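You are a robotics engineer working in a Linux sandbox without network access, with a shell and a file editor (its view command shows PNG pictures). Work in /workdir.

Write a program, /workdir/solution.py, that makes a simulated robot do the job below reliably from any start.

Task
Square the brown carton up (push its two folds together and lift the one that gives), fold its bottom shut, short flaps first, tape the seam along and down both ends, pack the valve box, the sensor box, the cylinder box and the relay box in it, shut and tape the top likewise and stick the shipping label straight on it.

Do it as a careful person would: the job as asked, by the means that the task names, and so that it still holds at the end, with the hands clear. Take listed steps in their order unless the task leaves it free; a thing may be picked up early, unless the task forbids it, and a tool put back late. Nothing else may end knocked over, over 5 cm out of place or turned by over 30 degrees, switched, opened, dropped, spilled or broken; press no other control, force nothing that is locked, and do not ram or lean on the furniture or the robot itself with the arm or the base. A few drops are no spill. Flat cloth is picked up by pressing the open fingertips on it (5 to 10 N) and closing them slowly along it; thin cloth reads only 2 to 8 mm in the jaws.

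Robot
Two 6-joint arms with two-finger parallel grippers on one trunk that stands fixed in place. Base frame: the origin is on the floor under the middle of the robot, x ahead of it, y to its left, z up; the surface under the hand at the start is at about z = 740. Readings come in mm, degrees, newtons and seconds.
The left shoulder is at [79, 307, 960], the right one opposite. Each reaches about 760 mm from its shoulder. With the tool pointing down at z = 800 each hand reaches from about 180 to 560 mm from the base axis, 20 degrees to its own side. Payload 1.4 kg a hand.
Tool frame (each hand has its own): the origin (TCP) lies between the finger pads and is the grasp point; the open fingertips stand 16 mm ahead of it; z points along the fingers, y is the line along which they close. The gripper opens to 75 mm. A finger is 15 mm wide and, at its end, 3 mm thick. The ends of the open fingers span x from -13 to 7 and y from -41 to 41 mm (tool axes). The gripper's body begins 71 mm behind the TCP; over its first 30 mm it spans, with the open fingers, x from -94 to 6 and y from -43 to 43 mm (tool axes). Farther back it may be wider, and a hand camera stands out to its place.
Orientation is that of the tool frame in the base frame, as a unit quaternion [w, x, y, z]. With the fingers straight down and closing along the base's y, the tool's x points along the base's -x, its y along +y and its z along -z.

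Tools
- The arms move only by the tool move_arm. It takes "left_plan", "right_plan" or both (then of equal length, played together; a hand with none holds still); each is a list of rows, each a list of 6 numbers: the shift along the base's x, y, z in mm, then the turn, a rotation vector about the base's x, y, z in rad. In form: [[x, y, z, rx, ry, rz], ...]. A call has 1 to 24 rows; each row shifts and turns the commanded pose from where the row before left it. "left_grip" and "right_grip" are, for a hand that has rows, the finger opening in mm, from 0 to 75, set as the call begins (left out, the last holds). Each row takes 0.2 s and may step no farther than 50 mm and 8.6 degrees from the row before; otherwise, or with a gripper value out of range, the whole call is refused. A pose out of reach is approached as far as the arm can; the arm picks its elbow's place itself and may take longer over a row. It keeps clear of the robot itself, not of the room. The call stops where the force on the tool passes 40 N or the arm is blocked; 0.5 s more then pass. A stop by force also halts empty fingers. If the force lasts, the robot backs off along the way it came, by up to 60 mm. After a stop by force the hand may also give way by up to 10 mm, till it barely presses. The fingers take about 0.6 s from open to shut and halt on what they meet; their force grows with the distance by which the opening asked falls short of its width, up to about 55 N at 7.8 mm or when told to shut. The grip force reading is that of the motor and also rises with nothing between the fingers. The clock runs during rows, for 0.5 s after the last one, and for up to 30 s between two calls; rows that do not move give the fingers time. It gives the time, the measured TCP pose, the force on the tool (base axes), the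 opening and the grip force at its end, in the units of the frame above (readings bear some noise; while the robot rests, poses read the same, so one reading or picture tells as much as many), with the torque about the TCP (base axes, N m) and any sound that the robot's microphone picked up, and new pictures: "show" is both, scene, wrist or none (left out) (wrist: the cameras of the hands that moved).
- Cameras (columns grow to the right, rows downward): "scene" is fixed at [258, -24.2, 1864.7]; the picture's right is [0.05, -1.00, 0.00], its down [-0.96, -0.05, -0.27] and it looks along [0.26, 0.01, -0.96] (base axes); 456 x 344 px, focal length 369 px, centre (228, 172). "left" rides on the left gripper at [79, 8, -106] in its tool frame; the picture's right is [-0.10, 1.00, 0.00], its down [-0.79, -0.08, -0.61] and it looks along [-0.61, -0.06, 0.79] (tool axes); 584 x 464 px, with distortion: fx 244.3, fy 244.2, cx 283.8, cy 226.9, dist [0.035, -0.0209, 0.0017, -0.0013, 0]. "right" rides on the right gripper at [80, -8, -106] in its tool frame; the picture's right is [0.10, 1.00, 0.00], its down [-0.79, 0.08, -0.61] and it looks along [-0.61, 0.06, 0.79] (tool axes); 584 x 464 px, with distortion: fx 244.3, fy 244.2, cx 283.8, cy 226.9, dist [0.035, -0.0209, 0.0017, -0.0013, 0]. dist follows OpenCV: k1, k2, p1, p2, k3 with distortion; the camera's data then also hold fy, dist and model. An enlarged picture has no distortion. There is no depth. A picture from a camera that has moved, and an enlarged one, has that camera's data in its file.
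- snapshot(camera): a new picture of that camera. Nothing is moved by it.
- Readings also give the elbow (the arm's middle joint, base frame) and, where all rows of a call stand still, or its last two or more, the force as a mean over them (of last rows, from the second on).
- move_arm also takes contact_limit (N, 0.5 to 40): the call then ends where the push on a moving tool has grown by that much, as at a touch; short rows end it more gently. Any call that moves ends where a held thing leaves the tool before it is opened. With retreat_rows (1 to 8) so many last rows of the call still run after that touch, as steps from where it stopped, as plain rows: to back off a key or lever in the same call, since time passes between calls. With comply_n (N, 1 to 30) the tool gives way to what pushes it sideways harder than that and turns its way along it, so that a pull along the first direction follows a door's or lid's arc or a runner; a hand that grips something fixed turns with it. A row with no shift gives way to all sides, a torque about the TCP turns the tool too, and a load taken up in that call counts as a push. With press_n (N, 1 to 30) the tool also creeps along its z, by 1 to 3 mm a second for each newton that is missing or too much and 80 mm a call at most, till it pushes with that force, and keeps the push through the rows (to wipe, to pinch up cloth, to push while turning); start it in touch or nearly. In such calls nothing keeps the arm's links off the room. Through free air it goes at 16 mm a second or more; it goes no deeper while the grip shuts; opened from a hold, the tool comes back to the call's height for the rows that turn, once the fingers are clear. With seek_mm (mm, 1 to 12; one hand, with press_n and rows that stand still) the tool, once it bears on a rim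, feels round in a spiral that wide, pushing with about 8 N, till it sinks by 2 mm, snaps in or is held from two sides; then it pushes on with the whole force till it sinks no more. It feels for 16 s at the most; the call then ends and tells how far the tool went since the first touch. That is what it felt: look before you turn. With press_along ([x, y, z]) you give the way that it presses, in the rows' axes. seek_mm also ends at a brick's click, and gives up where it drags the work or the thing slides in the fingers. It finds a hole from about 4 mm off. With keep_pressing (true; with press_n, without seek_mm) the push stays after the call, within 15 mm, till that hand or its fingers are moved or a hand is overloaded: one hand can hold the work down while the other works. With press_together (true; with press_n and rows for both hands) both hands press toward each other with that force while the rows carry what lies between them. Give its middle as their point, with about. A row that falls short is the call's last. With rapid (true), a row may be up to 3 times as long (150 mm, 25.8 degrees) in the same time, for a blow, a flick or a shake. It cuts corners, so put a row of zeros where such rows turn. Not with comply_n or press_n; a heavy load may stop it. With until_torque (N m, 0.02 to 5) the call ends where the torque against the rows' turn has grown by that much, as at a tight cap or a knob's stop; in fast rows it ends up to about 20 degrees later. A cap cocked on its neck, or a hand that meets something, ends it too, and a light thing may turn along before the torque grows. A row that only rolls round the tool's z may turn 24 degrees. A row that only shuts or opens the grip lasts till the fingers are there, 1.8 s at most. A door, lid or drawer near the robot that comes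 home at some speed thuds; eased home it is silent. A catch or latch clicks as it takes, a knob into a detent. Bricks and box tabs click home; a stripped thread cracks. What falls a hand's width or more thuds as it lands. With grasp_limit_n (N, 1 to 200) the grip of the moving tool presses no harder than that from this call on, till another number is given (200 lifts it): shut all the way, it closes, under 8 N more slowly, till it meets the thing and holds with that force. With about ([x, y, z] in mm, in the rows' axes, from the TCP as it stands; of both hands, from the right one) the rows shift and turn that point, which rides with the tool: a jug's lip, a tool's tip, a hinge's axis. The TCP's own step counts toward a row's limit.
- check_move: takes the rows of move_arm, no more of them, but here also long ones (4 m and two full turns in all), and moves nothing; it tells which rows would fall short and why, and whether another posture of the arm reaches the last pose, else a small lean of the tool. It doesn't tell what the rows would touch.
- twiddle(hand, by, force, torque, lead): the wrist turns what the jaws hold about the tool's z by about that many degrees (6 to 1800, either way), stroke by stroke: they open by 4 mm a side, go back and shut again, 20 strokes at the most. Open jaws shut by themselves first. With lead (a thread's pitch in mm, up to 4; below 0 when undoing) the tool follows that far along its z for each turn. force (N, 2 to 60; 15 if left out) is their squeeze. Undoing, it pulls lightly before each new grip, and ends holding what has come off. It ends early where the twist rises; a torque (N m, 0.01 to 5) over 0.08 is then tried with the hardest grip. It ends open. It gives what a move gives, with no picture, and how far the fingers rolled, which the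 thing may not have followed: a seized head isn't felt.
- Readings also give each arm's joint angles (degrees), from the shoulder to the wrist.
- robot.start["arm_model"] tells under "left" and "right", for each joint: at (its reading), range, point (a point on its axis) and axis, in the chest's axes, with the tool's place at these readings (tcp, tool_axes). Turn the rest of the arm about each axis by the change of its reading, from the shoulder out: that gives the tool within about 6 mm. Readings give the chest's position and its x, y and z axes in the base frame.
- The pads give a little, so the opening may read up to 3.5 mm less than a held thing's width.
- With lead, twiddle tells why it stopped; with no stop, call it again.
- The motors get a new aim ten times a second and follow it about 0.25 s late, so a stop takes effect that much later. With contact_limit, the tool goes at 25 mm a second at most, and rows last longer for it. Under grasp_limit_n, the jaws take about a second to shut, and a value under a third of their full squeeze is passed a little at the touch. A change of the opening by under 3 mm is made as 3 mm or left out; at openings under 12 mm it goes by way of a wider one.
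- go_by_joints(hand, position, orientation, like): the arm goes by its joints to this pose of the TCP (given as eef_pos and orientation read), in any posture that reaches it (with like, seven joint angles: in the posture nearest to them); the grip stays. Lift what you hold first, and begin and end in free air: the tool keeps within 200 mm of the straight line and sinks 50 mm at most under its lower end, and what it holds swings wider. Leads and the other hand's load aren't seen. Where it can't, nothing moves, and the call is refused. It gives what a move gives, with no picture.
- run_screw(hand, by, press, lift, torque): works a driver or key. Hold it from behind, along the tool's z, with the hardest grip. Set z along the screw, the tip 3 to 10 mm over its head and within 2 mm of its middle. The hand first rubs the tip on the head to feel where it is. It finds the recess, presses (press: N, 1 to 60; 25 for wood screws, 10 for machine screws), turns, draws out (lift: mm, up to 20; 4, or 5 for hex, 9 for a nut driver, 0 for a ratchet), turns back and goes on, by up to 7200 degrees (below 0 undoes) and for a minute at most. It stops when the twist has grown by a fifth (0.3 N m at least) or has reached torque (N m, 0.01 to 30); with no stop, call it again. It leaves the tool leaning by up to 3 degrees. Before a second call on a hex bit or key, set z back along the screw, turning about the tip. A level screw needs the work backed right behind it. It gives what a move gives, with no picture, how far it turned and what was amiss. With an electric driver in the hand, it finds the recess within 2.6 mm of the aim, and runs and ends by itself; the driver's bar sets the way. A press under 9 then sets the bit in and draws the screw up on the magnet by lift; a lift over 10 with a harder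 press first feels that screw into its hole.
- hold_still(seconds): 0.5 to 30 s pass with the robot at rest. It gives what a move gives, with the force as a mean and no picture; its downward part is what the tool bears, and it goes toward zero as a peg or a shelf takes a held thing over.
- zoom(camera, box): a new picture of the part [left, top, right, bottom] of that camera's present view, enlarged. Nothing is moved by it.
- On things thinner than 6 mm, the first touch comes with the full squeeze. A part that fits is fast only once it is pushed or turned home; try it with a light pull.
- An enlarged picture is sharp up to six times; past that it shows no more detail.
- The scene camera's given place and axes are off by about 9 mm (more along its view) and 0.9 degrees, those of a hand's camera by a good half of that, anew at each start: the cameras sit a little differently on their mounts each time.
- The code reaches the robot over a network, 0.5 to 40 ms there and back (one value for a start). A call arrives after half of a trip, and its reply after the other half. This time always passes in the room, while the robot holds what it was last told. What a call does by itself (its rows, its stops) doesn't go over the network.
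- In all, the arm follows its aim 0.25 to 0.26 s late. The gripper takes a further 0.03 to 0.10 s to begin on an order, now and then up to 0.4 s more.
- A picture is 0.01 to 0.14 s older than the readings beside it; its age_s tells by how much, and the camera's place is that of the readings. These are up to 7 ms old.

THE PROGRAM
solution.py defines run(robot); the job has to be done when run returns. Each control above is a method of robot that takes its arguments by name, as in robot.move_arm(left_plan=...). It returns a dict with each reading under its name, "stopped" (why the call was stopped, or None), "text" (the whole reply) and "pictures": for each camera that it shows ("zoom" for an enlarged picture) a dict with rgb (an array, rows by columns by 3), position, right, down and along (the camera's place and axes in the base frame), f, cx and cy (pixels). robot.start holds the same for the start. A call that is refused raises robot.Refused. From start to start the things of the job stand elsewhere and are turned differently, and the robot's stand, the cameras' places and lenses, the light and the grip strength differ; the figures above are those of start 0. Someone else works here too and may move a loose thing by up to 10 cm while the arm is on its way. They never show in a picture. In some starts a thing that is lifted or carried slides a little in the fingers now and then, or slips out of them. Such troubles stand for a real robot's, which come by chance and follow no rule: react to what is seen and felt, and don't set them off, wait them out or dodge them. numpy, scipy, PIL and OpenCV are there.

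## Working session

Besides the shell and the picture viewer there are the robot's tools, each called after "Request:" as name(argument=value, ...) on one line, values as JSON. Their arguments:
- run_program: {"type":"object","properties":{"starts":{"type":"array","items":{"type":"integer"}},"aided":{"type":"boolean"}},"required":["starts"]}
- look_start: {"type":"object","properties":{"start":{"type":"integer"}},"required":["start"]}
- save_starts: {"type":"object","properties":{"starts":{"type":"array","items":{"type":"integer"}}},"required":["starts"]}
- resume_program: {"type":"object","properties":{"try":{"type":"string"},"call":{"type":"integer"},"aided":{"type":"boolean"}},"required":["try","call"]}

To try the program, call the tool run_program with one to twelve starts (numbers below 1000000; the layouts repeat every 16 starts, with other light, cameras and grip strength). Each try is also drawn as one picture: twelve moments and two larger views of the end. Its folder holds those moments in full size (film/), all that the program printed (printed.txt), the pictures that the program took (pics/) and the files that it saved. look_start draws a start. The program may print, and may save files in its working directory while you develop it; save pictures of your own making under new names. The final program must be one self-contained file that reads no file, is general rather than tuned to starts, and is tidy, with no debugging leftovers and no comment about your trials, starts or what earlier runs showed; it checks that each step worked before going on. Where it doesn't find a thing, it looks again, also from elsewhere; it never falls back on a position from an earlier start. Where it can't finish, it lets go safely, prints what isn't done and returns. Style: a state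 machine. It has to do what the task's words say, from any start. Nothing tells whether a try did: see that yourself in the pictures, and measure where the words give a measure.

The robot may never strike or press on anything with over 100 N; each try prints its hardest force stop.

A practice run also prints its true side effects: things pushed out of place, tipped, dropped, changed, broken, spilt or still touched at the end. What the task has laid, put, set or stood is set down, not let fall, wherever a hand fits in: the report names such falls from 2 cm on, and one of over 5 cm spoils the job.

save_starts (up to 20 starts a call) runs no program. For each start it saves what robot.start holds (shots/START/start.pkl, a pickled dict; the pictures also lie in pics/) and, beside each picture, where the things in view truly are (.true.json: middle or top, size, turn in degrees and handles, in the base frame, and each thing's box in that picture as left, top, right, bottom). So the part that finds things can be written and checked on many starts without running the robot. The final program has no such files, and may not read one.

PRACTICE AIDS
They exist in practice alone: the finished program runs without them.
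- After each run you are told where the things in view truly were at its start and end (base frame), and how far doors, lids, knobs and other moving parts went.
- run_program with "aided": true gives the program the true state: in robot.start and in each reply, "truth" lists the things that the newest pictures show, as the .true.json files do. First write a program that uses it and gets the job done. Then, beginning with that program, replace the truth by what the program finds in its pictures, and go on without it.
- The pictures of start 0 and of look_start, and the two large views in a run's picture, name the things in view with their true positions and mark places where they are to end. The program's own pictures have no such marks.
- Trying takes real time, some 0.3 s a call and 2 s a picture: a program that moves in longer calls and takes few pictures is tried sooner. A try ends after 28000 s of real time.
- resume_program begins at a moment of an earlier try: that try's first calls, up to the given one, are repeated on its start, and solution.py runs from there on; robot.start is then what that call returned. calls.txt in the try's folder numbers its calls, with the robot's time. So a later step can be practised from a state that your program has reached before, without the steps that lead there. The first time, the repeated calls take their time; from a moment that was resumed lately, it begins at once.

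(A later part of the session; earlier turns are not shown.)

```bash
cd /workdir; cat src/c_things.py src/d_room.py
```

```text
from b_arms import *
# ---------------------------------------------------------------- the things

HALF_LENGTH, HALF_WIDTH, HALF_HEIGHT, BOARD, FLAP = 110.0, 75.0, 52.4, 3.4, 76.2
HINGE = {"left": 47.2, "right": 47.2, "front": 50.6, "back": 50.6}
TOP, BOTTOM = 1, -1
FLAPS = list(itertools.product(HINGE, (TOP, BOTTOM)))
BOXES = {"valve box": ("blue", 85, 45, 36), "cylinder box": ("white", 125, 34, 32),
         "sensor box": ("yellow", 80, 36, 28), "relay box": ("green", 50, 40, 34)}
ROLLER, ROLLER_RADIUS = vec(141, -50, 0), 12.5
LABEL = vec(52, 32, 0.2)


class Part(NamedTuple):
    """A block, or a drum round its z."""
    name: str
    colour: str
    pose: np.ndarray
    half: np.ndarray
    drum: bool = False


class Thing:
    """What is known of a thing: its pose, the angles of its moving parts and, in a hand, its pose in the tool frame."""
    name, balance = "", ZERO

    def __init__(self):
        self.T, self.angles = None, np.zeros(0)
        self.hand, self.grasp = None, None

    @property
    def p(self):
        return self.T[:3, 3]

    @property
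    def yaw(self):
        return heading(self.T[:3, 0])

    def at(self, T):
        twin = copy.copy(self)
        twin.T, twin.angles = T, self.angles.copy()
        return twin

    def parts(self):
        raise NotImplementedError

    def blocks(self):
        return [(f"{self.name} {part.name}", self.T @ part.pose, part.half) for part in self.parts()]

    def balls(self):
        """Its shape in its own frame, as balls (x, y, z, radius)."""
        found = []
        for part in self.parts():
            radius = max(part.half.min(), 12)
            rows = [np.linspace(-1, 1, len(fractions(h / radius - 0.2))) * max(h - radius, 0) for h in part.half]
            found += [[*p, 1.15 * radius] for p in apply(part.pose, list(itertools.product(*rows)))]
        return np.array(found)


class Carton(Thing):
    """x runs to the left wall, y to the back wall, z to the top; the angles are the walls' and then the flaps'."""
    name = "carton"

    def __init__(self):
        super().__init__()
        self.angles = rad([2.0] + [0.0] * len(FLAPS))

    @property
    def squareness(self):
        return deg(self.angles[0])

    @property
    def quarters(self):
        """How it is rolled: 0 upright, 1 on its front wall, 2 bottom up, 3 on its back wall."""
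        return round(np.arctan2(self.T[2, 1], self.T[2, 2]) / (np.pi / 2)) % 4

    def flap(self, wall, end):
        return deg(self.angles[1 + FLAPS.index((wall, end))])

    def set_flaps(self, walls, end, degrees):
        self.angles[[1 + FLAPS.index((wall, end)) for wall in walls]] = rad(degrees)

    def parts(self):
        c, s = np.cos(self.angles[0]), np.sin(self.angles[0])
        walls = {"left": (HALF_LENGTH * AHEAD, vec(s, c, 0), HALF_WIDTH), "right": (-HALF_LENGTH * AHEAD, vec(-s, -c, 0), HALF_WIDTH),
                 "front": (HALF_WIDTH * vec(c, -s, 0), -LEFTWARD, HALF_LENGTH), "back": (HALF_WIDTH * vec(-c, s, 0), LEFTWARD, HALF_LENGTH)}
        parts = []
        for wall, (middle, out, half) in walls.items():
            plate = pose(middle + out * BOARD / 2, np.column_stack([cross(UP, out), UP, out]))
            parts.append(Part(f"{wall} wall", "brown", plate, vec(half, HINGE[wall], BOARD / 2)))
            for end in (TOP, BOTTOM):
                R = rx(-end * rad(self.flap(wall, end)))
                swung = pose(end * (HINGE[wall] * LEFTWARD + FLAP / 2 * R[:, 1]), R)
                parts.append(Part(f"{wall} flap {end}", "brown", plate @ swung, vec(half - 3, FLAP / 2, BOARD / 2)))
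        return parts

    def resting(self, xy, yaw, quarters, lift=0.0):
        """Its pose there, so rolled, with its lowest edge that far over the table."""
        roll = quarters * np.pi / 2
        depth = max(HALF_HEIGHT * np.cos(roll), -(HINGE["front"] + FLAP) * np.cos(roll))
        depth += (HALF_WIDTH * np.sin(self.angles[0]) + BOARD) * abs(np.sin(roll))
        return pose(vec(xy[0], xy[1], TABLE + depth + lift), rz(yaw) @ rx(roll))

    def flight(self, spot, turn):
        """Its poses from here to the spot, rolling on by that many quarters."""
        swing = wrap(heading(spot[:3, 0]) - self.yaw)
        steps = [(t, 14) for t in np.linspace(0, 1, 7)] + [(1, -4)]
        return [self.resting(self.p + t * (spot[:3, 3] - self.p), self.yaw + t * swing, self.quarters + t * turn, lift) for t, lift in steps]

    def opened(self, degrees):
        """The carton on the same front wall, with its short walls raised so far."""
        def front(angle):
            return HALF_WIDTH * vec(np.cos(angle), -np.sin(angle), 0)
        twin = self.at(self.T @ pose(front(self.angles[0]) - front(rad(degrees))))
        twin.angles[0] = rad(degrees)
        return twin

    def lid(self):
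        """The work frame in the middle of its upper end."""
        return pose(self.p + HALF_HEIGHT * UP, rz(self.yaw))

    def fold(self):
        """The work frame on the table under its left fold, while it lies on its front wall."""
        p = self.p + (HALF_LENGTH + HALF_WIDTH * np.cos(self.angles[0])) * self.T[:3, 0]
        return pose(vec(p[0], p[1], TABLE), rz(self.yaw))


class Box(Thing):
    squeeze, weight = 25, 0.9

    def __init__(self, name):
        super().__init__()
        self.name, self.colour, self.half = name, BOXES[name][0], vec(*BOXES[name][1:]) / 2

    @property
    def width(self):
        return 2 * self.half[1]

    def parts(self):
        return [Part("", self.colour, pose(), self.half)]

    def hold(self, x):
        return vec(x, 0, max(self.half[2] - 7, 25 - self.half[2]))

    def holds(self):
        """Where the TCP may take it, the best first."""
        return [self.hold(x) for x in (0, -20, 20) if abs(x) < self.half[0] - 15]


class Gun(Thing):
    """x runs from the handle to the roller; it lies with z up."""
    name, squeeze, weight, width, balance = "tape gun", 200, 4.2, 24.0, vec(15, 0, 0)

    def parts(self):
        return [Part("roll", "orange", pose(vec(37, 9.5, 0)), vec(53, 53, 24), True),
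                Part("hub", "red", pose(vec(37, 9.5, 1)), vec(36, 36, 25), True),
                Part("handle", "red", pose(vec(-90.5, -17, 0)), vec(62.5, 12, 16)),
                Part("roller", "dark", pose(ROLLER), vec(ROLLER_RADIUS, ROLLER_RADIUS, 26), True),
                Part("blade", "", pose(vec(112, -28, 0)), vec(20, 9, 27))]

    def holds(self):
        return [vec(-64, -17, -6), vec(-85, -17, -6)]


class Feeder(Thing):
    """x runs from the label's free end to the back."""
    name = "feeder"

    def parts(self):
        return [Part("", "dark", pose(), vec(59, 60, 37.4))]


class Label(Thing):
    """x runs away from its free end."""
    name, weight, width = "label", 0.0, 0.0

    def parts(self):
        return [Part("", "white", pose(), LABEL)]


class World:
    """The things, the table's near and left edges and the foot of the board at its back."""

    def __init__(self):
        self.carton, self.gun, self.feeder, self.label = Carton(), Gun(), Feeder(), Label()
        self.boxes = [Box(name) for name in BOXES]
        self.things = [self.carton, self.gun, self.feeder, self.label, *self.boxes]
        self.near, self.left, self.board = 0.0, 0.0, None

    def held(self, hand):
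        return next((thing for thing in self.things if thing.hand == hand), None)

    def blocks(self):
        blocks = [("table", pose(vec(700, 0, TABLE - 100)), vec(520, 1500, 100)), ("chest", pose(vec(0, 0, 680)), vec(155, 450, 200))]
        if self.board is not None:
            blocks.append(("board", self.board @ pose(R=ry(rad(15))) @ pose(vec(50, 0, 200)), vec(50, 240, 200)))
        return blocks + [block for thing in self.things if thing.T is not None and not thing.hand for block in thing.blocks()]
from c_things import *
# ---------------------------------------------------------------- keeping clear of things

# The hand as balls (x, y, z, radius) in the tool frame.
FINGER = np.array([[2, 1, 12, 4], [-7, 1, 12, 4], [0, 1, -5, 6], [-20, 1, -5, 6], [-3, 4, -26, 9], [-38, 4, -28, 9]]
                  + [[x, 7, -56, 14] for x in (-8, -45, -80)], float)
PALM = np.array([[x, y, -80, 15] for x in (-8, -44, -80) for y in (-29, 29)]
                + [[-44, 0, -105, 30], [-44, 0, -135, 30], [-44, 0, -166, 33],
                   [12, 0, -124, 8], [32, 0, -124, 8], [54, 0, -124, 8], [86, 0, -121, 19]], float)
SWEEP = vec(450, 450, 400, 250, 180, 120)  # mm that the hand moves per rad of each joint


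def arm_balls(hand, q, opening):
    """The arm as balls; those of the fingers come first."""
    elbow, wrist, knuckle, T = chain(hand, q)
    finger = FINGER + vec(0, opening / 2, 0, 0)
    balls = np.vstack([finger, finger * vec(1, -1, 1, 1), PALM])
    balls[:, :3] = apply(T, balls[:, :3])
    motor = knuckle + 68 * cross(knuckle - wrist, rz(-SIDE[hand] * q[0])[:, 1]) / WRIST
    links = [[*motor, 38], [*wrist, 38], [*elbow, 48]]
    links += [[*(wrist + t * (elbow - wrist)), 32 + 14 * t] for t in (0.2, 0.4, 0.6, 0.8)]
    return np.vstack([balls, links])


def moved_balls(T, balls):
    return np.column_stack([apply(T, balls[:, :3]), balls[:, 3]])


def ball_gap(a, b):
    return (norm(a[:, None, :3] - b[None, :, :3], axis=2) - a[:, None, 3] - b[None, :, 3]).min()


def block_gaps(poses, halves, balls):
    """The distance of each ball (columns) from each block (rows)."""
    d = np.abs((balls[None, :, :3] - poses[:, None, :3, 3]) @ poses[:, :3, :3]) - halves[:, None]
    return norm(np.maximum(d, 0), axis=2) + np.minimum(d.max(2), 0) - balls[:, 3]


class Room:
    """Blocks (name, pose, half sizes) to keep clear of; the fingers may touch those named in touch."""

    def __init__(self, blocks, touch=(), ignore=()):
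        self.names, poses, halves = zip(*(b for b in blocks if not b[0].startswith(ignore)))
        self.poses, self.halves = np.array(poses), np.array(halves)
        self.touched = [k for k, name in enumerate(self.names) if name.startswith(touch)]

    def gap(self, balls):
        gaps = block_gaps(self.poses, self.halves, balls)
        gaps[self.touched, :2 * len(FINGER)] = np.inf
        return gaps.min()


class Stroke(NamedTuple):
    """Something for the hands to do: make turns any of the (cost, ...) options into their ways in the work frame."""
    what: str
    frame: np.ndarray
    options: list
    make: Callable
    grip: dict
    touch: tuple = ()
    ignore: tuple = ()

    def ways(self, option):
        return {hand: placed(self.frame, way) for hand, way in self.make(*option).items()}


class Mover:
    """Chooses and drives paths that are in reach and clear of the room and of the other arm."""

    def __init__(self, arms, world):
        self.arms, self.world = arms, world
        self.shapes = {thing.name: thing.balls() for thing in world.things}
        self.dice = np.random.default_rng(0)

    def balls(self, hand, q=None, opening=None):
        q = self.arms.q(hand) if q is None else q
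        balls = arm_balls(hand, q, self.arms.opening(hand) if opening is None else opening)
        load = self.world.held(hand)
        return np.vstack([balls, moved_balls(fk(hand, q) @ load.grasp, self.shapes[load.name])]) if load else balls

    def slack(self, ways, room, grip, rest=(), enough=-np.inf):
        """The least room (mm) for the arms along these ways; a degree short of a joint's limit counts as 2 mm."""
        least, joints = np.inf, {h: [] for h in ways}
        for hand, way in ways.items():
            for goal in way:
                q, margin = ik(hand, goal.pose)
                joints[hand].append(q)
                least = min(least, 2 * deg(margin) - (30 if margin < 0 else 0))
                if least < enough:
                    return least
        for k in range(max(map(len, ways.values()))):
            both = [arm_balls(h, qs[min(k, len(qs) - 1)], grip.get(h, self.arms.opening(h))) for h, qs in joints.items()]
            least = min(least, *map(room.gap, both))
            if len(both) + len(rest) == 2:
                least = min(least, ball_gap(*both, *rest) - 10)
            if least < enough:
                break
        return least

    def best(self, stroke, need=0.0, plenty=20.0, rest=(), ignore=()):
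        """The stroke's option that leaves the most room less its cost; None if none leaves enough."""
        room = Room(self.world.blocks(), stroke.touch, stroke.ignore + ignore)
        top, chosen = -np.inf, None
        for cost, *option in sorted(stroke.options, key=lambda o: o[0]):
            if plenty - cost <= top:
                break
            slack = self.slack(stroke.ways(option), room, stroke.grip, rest, max(top + cost, need))
            if slack >= need and min(slack, plenty) - cost > top:
                top, chosen = min(slack, plenty) - cost, option
        return chosen

    def can(self, stroke, need=5.0, ignore=()):
        return self.best(stroke, need, need, ignore=ignore) is not None

    def choose(self, stroke, rest=()):
        chosen = self.best(stroke, 5, rest=rest) or self.best(stroke, -4, rest=rest)
        require(chosen is not None, f"no clear way to {stroke.what}")
        return chosen

    def route(self, goals, room, openings):
        """Joint waypoints (hands by joints) that take these hands to their goals together, or None."""
        hands = list(goals)
        rest = [self.balls(h) for h in SIDE if h not in goals]
        first = np.array([ik(h, self.arms.aim(h))[0] for h in hands])
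        last = np.array([ik(h, goals[h])[0] for h in hands])

        def room_at(qs):
            both = [self.balls(h, q, openings[h]) for h, q in zip(hands, qs)]
            return np.array([*map(room.gap, both), ball_gap(*both, *rest) - 10]), np.array([b[0, :3] for b in both])

        ends = [room_at(first), room_at(last)]

        def clear(a, b):
            for t in self.dice.permutation(fractions(np.abs((b - a) * SWEEP).sum(1).max() / 25 + 1)):
                gaps, tips = room_at(a + t * (b - a))
                wanted = 25.0
                for end_gaps, end_tips in ends:
                    away = norm(tips - end_tips, axis=1)
                    wanted = np.minimum(wanted, end_gaps - 3 + 0.15 * np.r_[away, away.min()])
                if (gaps < wanted).any():
                    return False
            return True

        def near(qs, spread):
            found = []
            for hand, q in zip(hands, qs):
                T = fk(hand, q)
                shift = self.dice.normal(0, spread / 2, 3) + self.dice.uniform(0, spread) * UP - self.dice.uniform(0, spread) * T[:3, 2]
                found.append(ik(hand, shifted(T, shift))[0] + self.dice.normal(0, spread / 500, 6) * vec(0, 0, 0, 1, 1, 1))
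            return np.clip(found, Q_LOW + vec(0.1, 0.1, 0.5, 0.1, 0.15, 0.1), Q_HIGH - 0.15)

        if clear(first, last):
            return [first, last]
        for spread in (50, 100, 160, 240, 320)[:5 if rest else 2]:
            ways = [[first, near(first + t * (last - first), spread), last] for t in self.dice.uniform(0, 1, 25)]
            ways += [[first, near(first, spread), near(last, spread), last] for _ in range(45 if rest else 10)]
            for way in sorted(ways, key=lambda w: norm(np.diff(w, axis=0) * SWEEP, axis=2).sum()):
                if all(clear(a, b) for a, b in zip(way, way[1:])):
                    return way
        return None

    def travel(self, goals, grip=None, ignore=()):
        """Takes the hands through free air to their goals: together if that is clear, else in turn."""
        grip = grip or {}
        goals = {h: T for h, T in goals.items() if h in grip or span(T, self.arms.aim(h), 1, 1) > 1}
        if not goals:
            return
        require(all(ik(h, T)[1] > -0.02 for h, T in goals.items()), "a hand's goal is out of reach")
        room = Room(self.world.blocks(), ignore=ignore)
        openings = {h: max(self.arms.opening(h), grip.get(h, 0)) for h in goals}
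        for hands in dict.fromkeys([tuple(goals), *((h,) for h in goals)]):
            way = self.route({h: goals[h] for h in hands}, room, openings)
            if way is not None:
                self.drive(hands, way, {h: grip[h] for h in hands if h in grip})
                if len(hands) < len(goals):
                    self.travel({h: T for h, T in goals.items() if h not in hands}, grip, ignore)
                return
        raise Trouble("no clear route for the arm")

    def drive(self, hands, way, grip):
        loaded = any(map(self.world.held, hands))
        pace = (40, 7.5) if loaded else (60, 15)
        paths = {h: [] for h in hands}
        for a, b in zip(way, way[1:]):
            marks = [[fk(h, q) for h, q in zip(hands, a + t * (b - a))] for t in np.linspace(0, 1, 5)]
            steps = sum(max(span(A, B, *pace) for A, B in zip(u, v)) for u, v in zip(marks, marks[1:]))
            for t in fractions(steps + 0.7):
                for h, q in zip(hands, a + (t - 0.1 * np.sin(2 * np.pi * t)) * (b - a)):
                    paths[h].append(fk(h, q))
        for h in hands:
            self.arms.trim[h] = np.zeros(6)
        self.arms.play(paths, grip, rapid=not loaded)
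```

```bash
cd /workdir; cat src/e_strokes.py
```

```text
from d_room import *
# ---------------------------------------------------------------- strokes
# Most are given in a work frame: x along the carton to its left end, y toward the robot, z up.

ALONG, NEAR = AHEAD, LEFTWARD
END = HALF_LENGTH + BOARD
FLOOR = 2.5 * BOARD - 2 * HALF_HEIGHT
SHUT = {"left": 0, "right": 0}


def choices(*axes):
    """Every mix of the axes' values, led by a cost that grows with the place of each value in its axis."""
    return [(3.0 * sum(k for k, _ in mix), *(value for _, value in mix)) for mix in itertools.product(*map(enumerate, axes))]


def in_step(moments):
    return {hand: [moment[hand] for moment in moments] for hand in moments[0]}


def piece(ways, first, last=None):
    return {hand: way[first:last] for hand, way in ways.items()}


def pointing(lean, azimuth):
    """The direction that leans from straight down toward that azimuth."""
    return toward(-UP, toward(ALONG, NEAR, azimuth), lean)


def touching(p, into, z, x, newtons=0.0):
    """The shut fingertips pressing at p on a face."""
    R = frame(ZERO, z, x)[:3, :3]
    bulge = 8.5 * abs(R[:, 0] @ into) + 3 * abs(R[:, 1] @ into)
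    return Push(pose(p - bulge * into, R) @ pose(vec(1.5, 0, 0) - TIP), newtons * into)


# ---- taking, setting down and dragging; a grip is the tool's pose in the thing's frame

def grips(thing):
    leans = choices(thing.holds(), (0, 15, -15, 28, -28, 40, -38, 48))
    return [(cost, frame(hold, toward(-UP, -x, lean), x=x)) for cost, hold, lean in leans for x in (AHEAD, -AHEAD)]


def taking(thing, offers, spare=26.0):
    """Down on a thing with one of the (cost, hand, grip) offered; if the jaws come askew, they turn it as they shut."""
    def make(hand, grip, skew, cant):
        T = turned(grip, rad(vec(cant, 0, skew)), grip[:3, 3])
        return {hand: [shifted(T, 45 * UP - 20 * T[:3, 2]), shifted(T, 25 * UP), T, shifted(T, 45 * UP)]}
    options = [(cost + 0.5 * abs(skew) + 1.5 * abs(cant), hand, grip, skew, cant)
               for cost, hand, grip in offers for skew in (0, 8, -8, 16, -16, 24, -24) for cant in (0, 12, -12)]
    return Stroke(f"take the {thing.name}", thing.T, options, make, dict.fromkeys(SIDE, min(thing.width + spare, 75)), touch=(thing.name, "table"))


def setting_down(thing, hand, grip, spots):
    def make(spot):
        return {hand: [shifted(spot @ grip, 45 * UP), shifted(spot @ grip, -2 * UP), shifted(spot @ grip, 55 * UP)]}
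    return Stroke(f"set the {thing.name} down", pose(), spots, make, {hand: thing.width + 18}, ("table",), (thing.name,))


def dragging(tool, moves, newtons, drag):
    """Fingers that come down, press, and take along through these moves what lies under them."""
    way = [move @ tool for move in moves]
    pulls = [drag * level(b[:3, 3] - a[:3, 3] + 1e-3) for a, b in zip([tool] + way, way)]
    return ([shifted(tool, 35 * UP), tool, Push(tool, -newtons * UP)] + [Push(T, pull - newtons * UP) for T, pull in zip(way, pulls)]
            + [Push(way[-1], -newtons * UP), way[-1], shifted(way[-1], 45 * UP)])


def sliding(carton, goal):
    def make(hand, offset, lean, azimuth):
        x = toward(AHEAD, LEFTWARD, azimuth)
        tool = touching(apply(carton.T, vec(offset, 6, 0)), -UP, toward(-UP, -x, lean), x).pose
        return {hand: dragging(tool, [blend(carton.T, goal, t) @ inv(carton.T) for t in (0.1, 0.5, 1)], 8, 4)}
    options = [(*o, azimuth) for o in choices(("right", "left"), (0, 40), (0, 15, -15, 28)) for azimuth in range(0, 360, 30)]
    return Stroke("slide the flat carton", pose(), options, make, dict.fromkeys(SIDE, 75), touch=("carton", "table"))


# ---- squaring up, standing and turning the carton

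def on_fold(hand, p, lean, away, force=ZERO):
    """The foremost corner of the shut fingertips at p, facing the other hand."""
    inward = -SIDE[hand] * ALONG
    corner = vec(7, -3 * SIDE[hand], 16)
    T = frame(p, rx(-rad(away)) @ toward(-UP, inward, lean), x=rx(-rad(away)) @ (NEAR + 0.2 * inward))
    return Push(T @ pose(-corner), force, corner)


def squaring(carton):
    """Over the table beside the folds, on it, against the folds, and round past square and back."""
    def moment(aways, degrees, newtons, out=0.0, up=0.0):
        over = np.interp(degrees, (45, 105), (0, 1))
        radius, proud = np.interp(degrees, (25, 85), (150, 137)), np.interp(degrees, (25, 85), (0, BOARD))
        left = vec(0, 0, BOARD)
        right = left - 2 * HALF_LENGTH * ALONG + radius * toward(-ALONG, UP, degrees) + proud * toward(-UP, -ALONG, degrees)
        force = newtons * unit(left - right)
        down = 5 * (1 - over) if newtons else 0
        return {"left": on_fold("left", left + vec(out, 0, up + 5 * over), 38 + 20 * over, aways[0], vec(-force[0], 0, -down)),
                "right": on_fold("right", right + vec(-out, 0, up), np.interp(degrees, (10, 80), (15, 45)), aways[1], force - 2 * over * UP * (newtons > 0))}

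    def make(*aways):
        first = max(carton.squareness, 2)
        arc = [m for m in ((7, 22), (14, 15), (25, 8), (40, 5), (60, 3.5), (85, 3), (110, 3)) if m[0] > first]
        moments = [(first, 0, 14, 30), (first, 0, 14), (first, 5), *arc, (132, 3), (105, 0), (78, 0), (62, 0, 12), (55, 0, 30, 35)]
        return in_step([moment(aways, *m) for m in moments])
    return Stroke("square the carton", carton.fold(), choices((12, 0, 24), (8, 20, 0)), make, SHUT, ("table",), ("carton",))


def standing(carton, spot):
    """The left hand pinches the uppermost bottom flap and stands the carton on its top flaps."""
    def make(dip, skew, along):
        a = carton.angles[0]
        edge = HALF_WIDTH * vec(-np.cos(a), np.sin(a), 0) + vec(along, BOARD / 2, 16 - HINGE["back"] - FLAP)
        pinch = frame(edge, toward(UP, -AHEAD, skew), x=AHEAD + UP)
        dipped = turned(pinch, rad(dip) * AHEAD, edge)
        flight = carton.flight(spot, 1)[1:]
        return {"left": [carton.T @ shifted(dipped, -50 * rx(rad(dip)) @ UP), carton.T @ dipped,
                         *(T @ pinch for T in flight), flight[-1] @ shifted(pinch, -30 * UP - 35 * pinch[:3, 2])]}
    options = choices((5, 0, 10, 15), (45, 55, 35, 62), (15, 35))
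    return Stroke("stand the carton up", pose(), options, make, {"left": 44}, ignore=("carton",))


def turning(carton, spot, quarters):
    """Both hands press on the end walls and carry the carton to the spot, rolling it on by that many quarters."""
    middle = pose(carton.p, rz(carton.yaw))
    moves = [T @ inv(carton.T) @ middle for T in carton.flight(spot, quarters)]

    def way(hand, lean, slope):
        inward = -SIDE[hand] * ALONG
        corner = vec(-11 if hand == "left" else 7, 0, 16)
        T = frame(-END * inward, toward(inward, toward(-NEAR, -UP, slope), lean), x=-SIDE[hand] * inward) @ pose(-corner)
        off, press = shifted(T, -24 * inward), Push(T, 7 * inward, corner)
        return placed(middle, [off, T, press]) + [placed(move, [press])[0] for move in moves] + placed(moves[-1], [T, off])

    def make(*aims):
        return {"left": way("left", *aims[:2]), "right": way("right", *aims[2:])}
    options = choices((20, 28), (60, 75, 45, 30), (72, 62, 50), (0, 10, 20, 35))
    return Stroke("turn the carton", pose(), options, make, {"left": 50, "right": 0}, ignore=("carton",))


# ---- flaps

def on_flap(out, half, hinge, degrees, radius, newtons, z, x):
    """The shut fingertips on the outside of a flap that is folded in so far."""
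    face = toward(out, UP, degrees)
    p = (half + BOARD / 2) * out + (hinge - HALF_HEIGHT) * UP + radius * toward(UP, -out, degrees) + BOARD / 2 * face
    return touching(p, -face, z, x, newtons)


def folding_short_flaps(carton):
    def make(left_lean, azimuth, right_lean, away):
        def moment(degrees, newtons):
            steeper = 0.14 * max(degrees, 0)
            aims = {"left": (pointing(left_lean - steeper, azimuth), -toward(ALONG, NEAR, azimuth)),
                    "right": (pointing(right_lean - steeper, 0) - away * NEAR, NEAR)}
            return {h: on_flap(SIDE[h] * ALONG, HALF_LENGTH, HINGE[h], degrees, 50, newtons, *aims[h]) for h in SIDE}
        return in_step([moment(*m) for m in ((-32, 0), (0, 0), (20, 3), (45, 4), (70, 4), (90, 4), (115, 4.5), (90, 0), (55, 0), (20, 0))])
    options = choices((55, 62, 48), (180, 190, 170), (45, 37), (0.5, 0.35, 0.7))
    return Stroke("fold the short flaps", carton.lid(), options, make, SHUT, ("carton",), ("carton left", "carton right"))


def creasing(carton, wall):
    """Down over a folded short flap and its wall with open jaws, then out to the wall."""
    def make(lean, across):
        steps = ((100, 48), (100, 0), (103, -42), (109, -42))
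        return {"right": [fingertips(vec(s * SIDE[wall], across, z), pointing(lean, -90), x=NEAR) for s, z in steps]}
    return Stroke("crease a short flap", carton.lid(), choices((0, 8, 16), (32, 24)), make, {"right": 66}, ignore=(f"carton {wall}", *BOXES))


def folding_long_flaps(carton):
    def make(lean, azimuth, roll):
        def moment(degrees, newtons):
            aims = {"left": (pointing(52, azimuth), ALONG), "right": (pointing(lean, -70), toward(ALONG, NEAR, roll))}
            return {h: on_flap(-SIDE[h] * NEAR, HALF_WIDTH, HINGE["front"], degrees, 62, newtons, *aims[h]) for h in SIDE}
        return in_step([moment(*m) for m in ((-26, 0), (0, 0), (15, 7), (30, 8), (50, 8), (70, 8), (90, 8), (60, 0), (20, 0))])
    options = choices((40, 48, 32), (171, 155, 178), (110, 130, 90))
    return Stroke("fold the long flaps", carton.lid(), options, make, SHUT, ignore=("carton",))


def holding_shut(carton):
    """The left hand's open fingers shut both long flaps and hold them."""
    def make(lean):
        return {"left": [touching(vec(62, 0, z), -UP, pointing(lean, 180), ALONG, newtons) for z, newtons in ((72, 0), (32, 6), (0, 16))]}
    return Stroke("hold the flaps shut", carton.lid(), choices((45, 53, 37)), make, {"left": 60}, ignore=("carton", *BOXES))


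def steadying(carton):
    """The left hand bears on the far flap, beside the gun."""
    def make(along, lean, azimuth):
        steps = ((30, 0), (0, 0), (0, 18))
        return {"left": [touching(vec(along, -52, z), -UP, pointing(lean, azimuth), -UP, newtons) for z, newtons in steps]}
    options = choices((50, 20), (45, 35, 52), (130, 115, 145))
    return Stroke("steady the carton", carton.lid(), options, make, {"left": 30}, ignore=("carton", *BOXES))


# ---- tape: moments are (along, height, the handle's slope, push along, push up) of the roller's axis

BY_WALL = END + ROLLER_RADIUS
UP_AND_OVER = [(-BY_WALL - 25, -58, 95), (-BY_WALL, -58, 95, 5, 0), (-BY_WALL, -14, 95, 5, 0), (-BY_WALL, 0, 93, 2.5, 1),
               (-END - 6, 16, 90), (-END + 6, ROLLER_RADIUS + 2, 90), (-END + 8, ROLLER_RADIUS, 90, 0, -7), (-14, ROLLER_RADIUS, 85, 0, -7)]
LEAN_FORWARD = [(0, ROLLER_RADIUS, 36, 0, -7)]
ON_TO_THE_END = [(92, ROLLER_RADIUS, 36, 0, -7)]
DOWN_THE_END = [(END, 11, 36, 0, -5), (BY_WALL - 1, 2, 36, 0, -2), (BY_WALL, -12, 36, -3, -1), (BY_WALL, -30, 36, -4.5, -1), (BY_WALL, -66, 36, -4.5, 0)]
CUT = [(BY_WALL + 4, -64, 36), (BY_WALL + 4, -82, 48), (BY_WALL + 3, -82, 60, -3, 0)]
AWAY = [(BY_WALL + 10, -80, 60), (BY_WALL + 50, -55, 55)]


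def taping_grips(gun):
    return [(cost, "right", frame(gun.holds()[0], toward(-UP, AHEAD, lean), x=AHEAD)) for cost, lean in choices((15, 25))]


def taping(carton, grasp, moments):
    """The roller along the seam; grasp is the gun in the tool frame."""
    def gun_at(s, z, slope, along=0.0, up=0.0):
        gun = frame(vec(s, 0, z), NEAR, x=-toward(ALONG, UP, slope)) @ pose(-ROLLER)
        return Push(gun @ inv(grasp), vec(along, 0, up), apply(grasp, ROLLER))

    def make(_):
        return {"right": [gun_at(*moment) for moment in moments]}
    return Stroke("tape the seam", carton.lid(), choices((0,)), make, {}, ignore=("carton", "tape gun"))


# ---- packing

class Berth(NamedTuple):
    """Where a box goes in the lid's frame: it comes down at one place across and is slid to another, canted to clear a wall."""
    along: float
    down_at: float
    slid_to: float
    cant: float = 0.0
    floor: float = FLOOR


BERTHS = {"valve box": Berth(0, -12, -22), "cylinder box": Berth(-15, 26, -6),
          "sensor box": Berth(0, 42, 42, 15), "relay box": Berth(0, -44, -46, -16, FLOOR + BOXES["valve box"][3])}
HAND_FITS = -6.0  # where the TCP lies along the carton when the hand and its camera are midway between the short flaps


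def packing_grips(box):
    grip = frame(box.hold(HAND_FITS - BERTHS[box.name].along), -UP, x=AHEAD)
    return [(0, "right", pose(R=rz(turn)) @ grip) for turn in (0, np.pi)]


def packing(carton, box):
    berth = BERTHS[box.name]
    R = rx(rad(berth.cant))
    low = berth.floor + box.half[2] + box.half[1] * abs(R[2, 1]) + 1
    middle = box.grasp[:3, 3]
    along = np.clip(berth.along - middle[0], HAND_FITS - 4, HAND_FITS + 4)

    def make(_):
        down, slid = (frame(vec(along, across, low), -R[:, 2], x=ALONG) @ pose(-middle[2] * UP) for across in (berth.down_at, berth.slid_to))
        clear = pose(-(FLAP + 40 - down[2, 3]) / R[2, 2] * UP)
        over = shifted(down, 45 * UP) if berth.floor == FLOOR else shifted(down, 15 * UP)
        return {"right": [blend(down @ clear, over, 0), over, shifted(down, 7 * UP), shifted(slid, 5 * UP), slid, slid @ clear]}
    return Stroke(f"pack the {box.name}", carton.lid(), choices((0,)), make, {}, ignore=("carton", *BOXES))


def in_the_sweep(carton, box, wall):
    """How far a packed box reaches into the way that this wall's short flap takes when it is creased."""
    T = inv(carton.lid()) @ box.T
    depth = HINGE[wall] - HALF_HEIGHT - T[2, 3] - box.half[2]
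    free = HALF_LENGTH - np.sqrt(max(FLAP ** 2 - depth ** 2, 0))
    return SIDE[wall] * T[0, 3] + np.abs(T[0, :3]) @ box.half - free


def nudging(carton, box, distance):
    """Shut fingers reach in between the short flaps and drag a packed box along."""
    T = inv(carton.lid()) @ box.T

    def make(_):
        cant = np.clip(T[1, 3] / 2.5, -20, 20)
        tool = fingertips(vec(4 - distance / 2, T[1, 3], T[2, 3] + box.half[2]), -rx(rad(cant)) @ UP, x=ALONG)
        way = dragging(tool, [pose(t * distance * ALONG) for t in (0.2, 1)], 6, 2)
        clear = pose((tool[2, 3] - FLAP) * UP)
        return {"right": [way[0] @ clear, *way, way[-1] @ clear]}
    return Stroke(f"shift the {box.name}", carton.lid(), choices((0,)), make, {"right": 0}, ignore=("carton", *BOXES))


# ---- label

LABEL_PLACE = pose(vec(0, 41, 0), rz(np.pi))
LABEL_PINCH = vec(15 - LABEL[0], 0, 0)


def label_grip(dip, skew, roll):
    return frame(LABEL_PINCH, toward(toward(AHEAD, LEFTWARD, skew), -UP, dip), y=roll * UP) @ pose(vec(3, 0, 0) - TIP)


def peeling(label, carton):
    """Jaws over and under the label's free end, then up and away; the last pose only shows that it can be laid."""
    def make(dip, skew, roll):
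        T = label_grip(dip, skew, roll)
        back = -level(T[:3, 2])
        laid = inv(label.T) @ carton.lid() @ LABEL_PLACE @ shifted(T, 8 * UP)
        return {"left": [shifted(T, 42 * back), T, shifted(T, 5 * back + 15 * UP), shifted(T, 25 * back + 70 * UP), laid]}
    options = choices((15, 20, 10, 25), (0, -15, -30, 15, -45, 30, -55), (1, -1))
    return Stroke("peel the label", label.T, options, make, {"left": 30}, touch=("label", "feeder"), ignore=("carton", *BOXES))


def labelling(carton, label):
    """The left hand lays the label, the right one presses its far end, the left slides out and the right dabs the rest down."""
    lid, tool = carton.lid(), label.T @ inv(label.grasp)
    flat = pose(apply(label.T, LABEL_PINCH), rz(label.yaw)) @ pose(-LABEL_PINCH)
    laid = LABEL_PLACE @ inv(flat) @ tool

    def make(lean, azimuth, roll):
        def dab(s, z, newtons=0):
            return touching(vec(s, LABEL_PLACE[1, 3], z), -UP, pointing(lean, azimuth), toward(ALONG, NEAR, roll), newtons)
        left = [shifted(laid, vec(s, 0, z)) for s, z in ((-3, 55), (-3, 30), (0, 7), (0, 7), (0, 7), (30, 9), (110, 50))]
        right = [dab(-115, 45), dab(-100, 40), dab(-32, 25), dab(-32, 0), dab(-32, 0, 7), dab(-32, 0, 7), dab(-32, 0, 7), dab(-32, 15)]
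        right += [goal for s in (-5, 20, 42) for goal in (dab(s, 15), dab(s, 0), dab(s, 0, 7), dab(s, 15))]
        return {"left": left, "right": right + [dab(30, 50)]}
    options = choices((25, 35, 15), (-60, -30, -90), (135, 90, 180))
    return Stroke("lay the label", lid, options, make, {"right": 0}, ignore=("carton", *BOXES))
```

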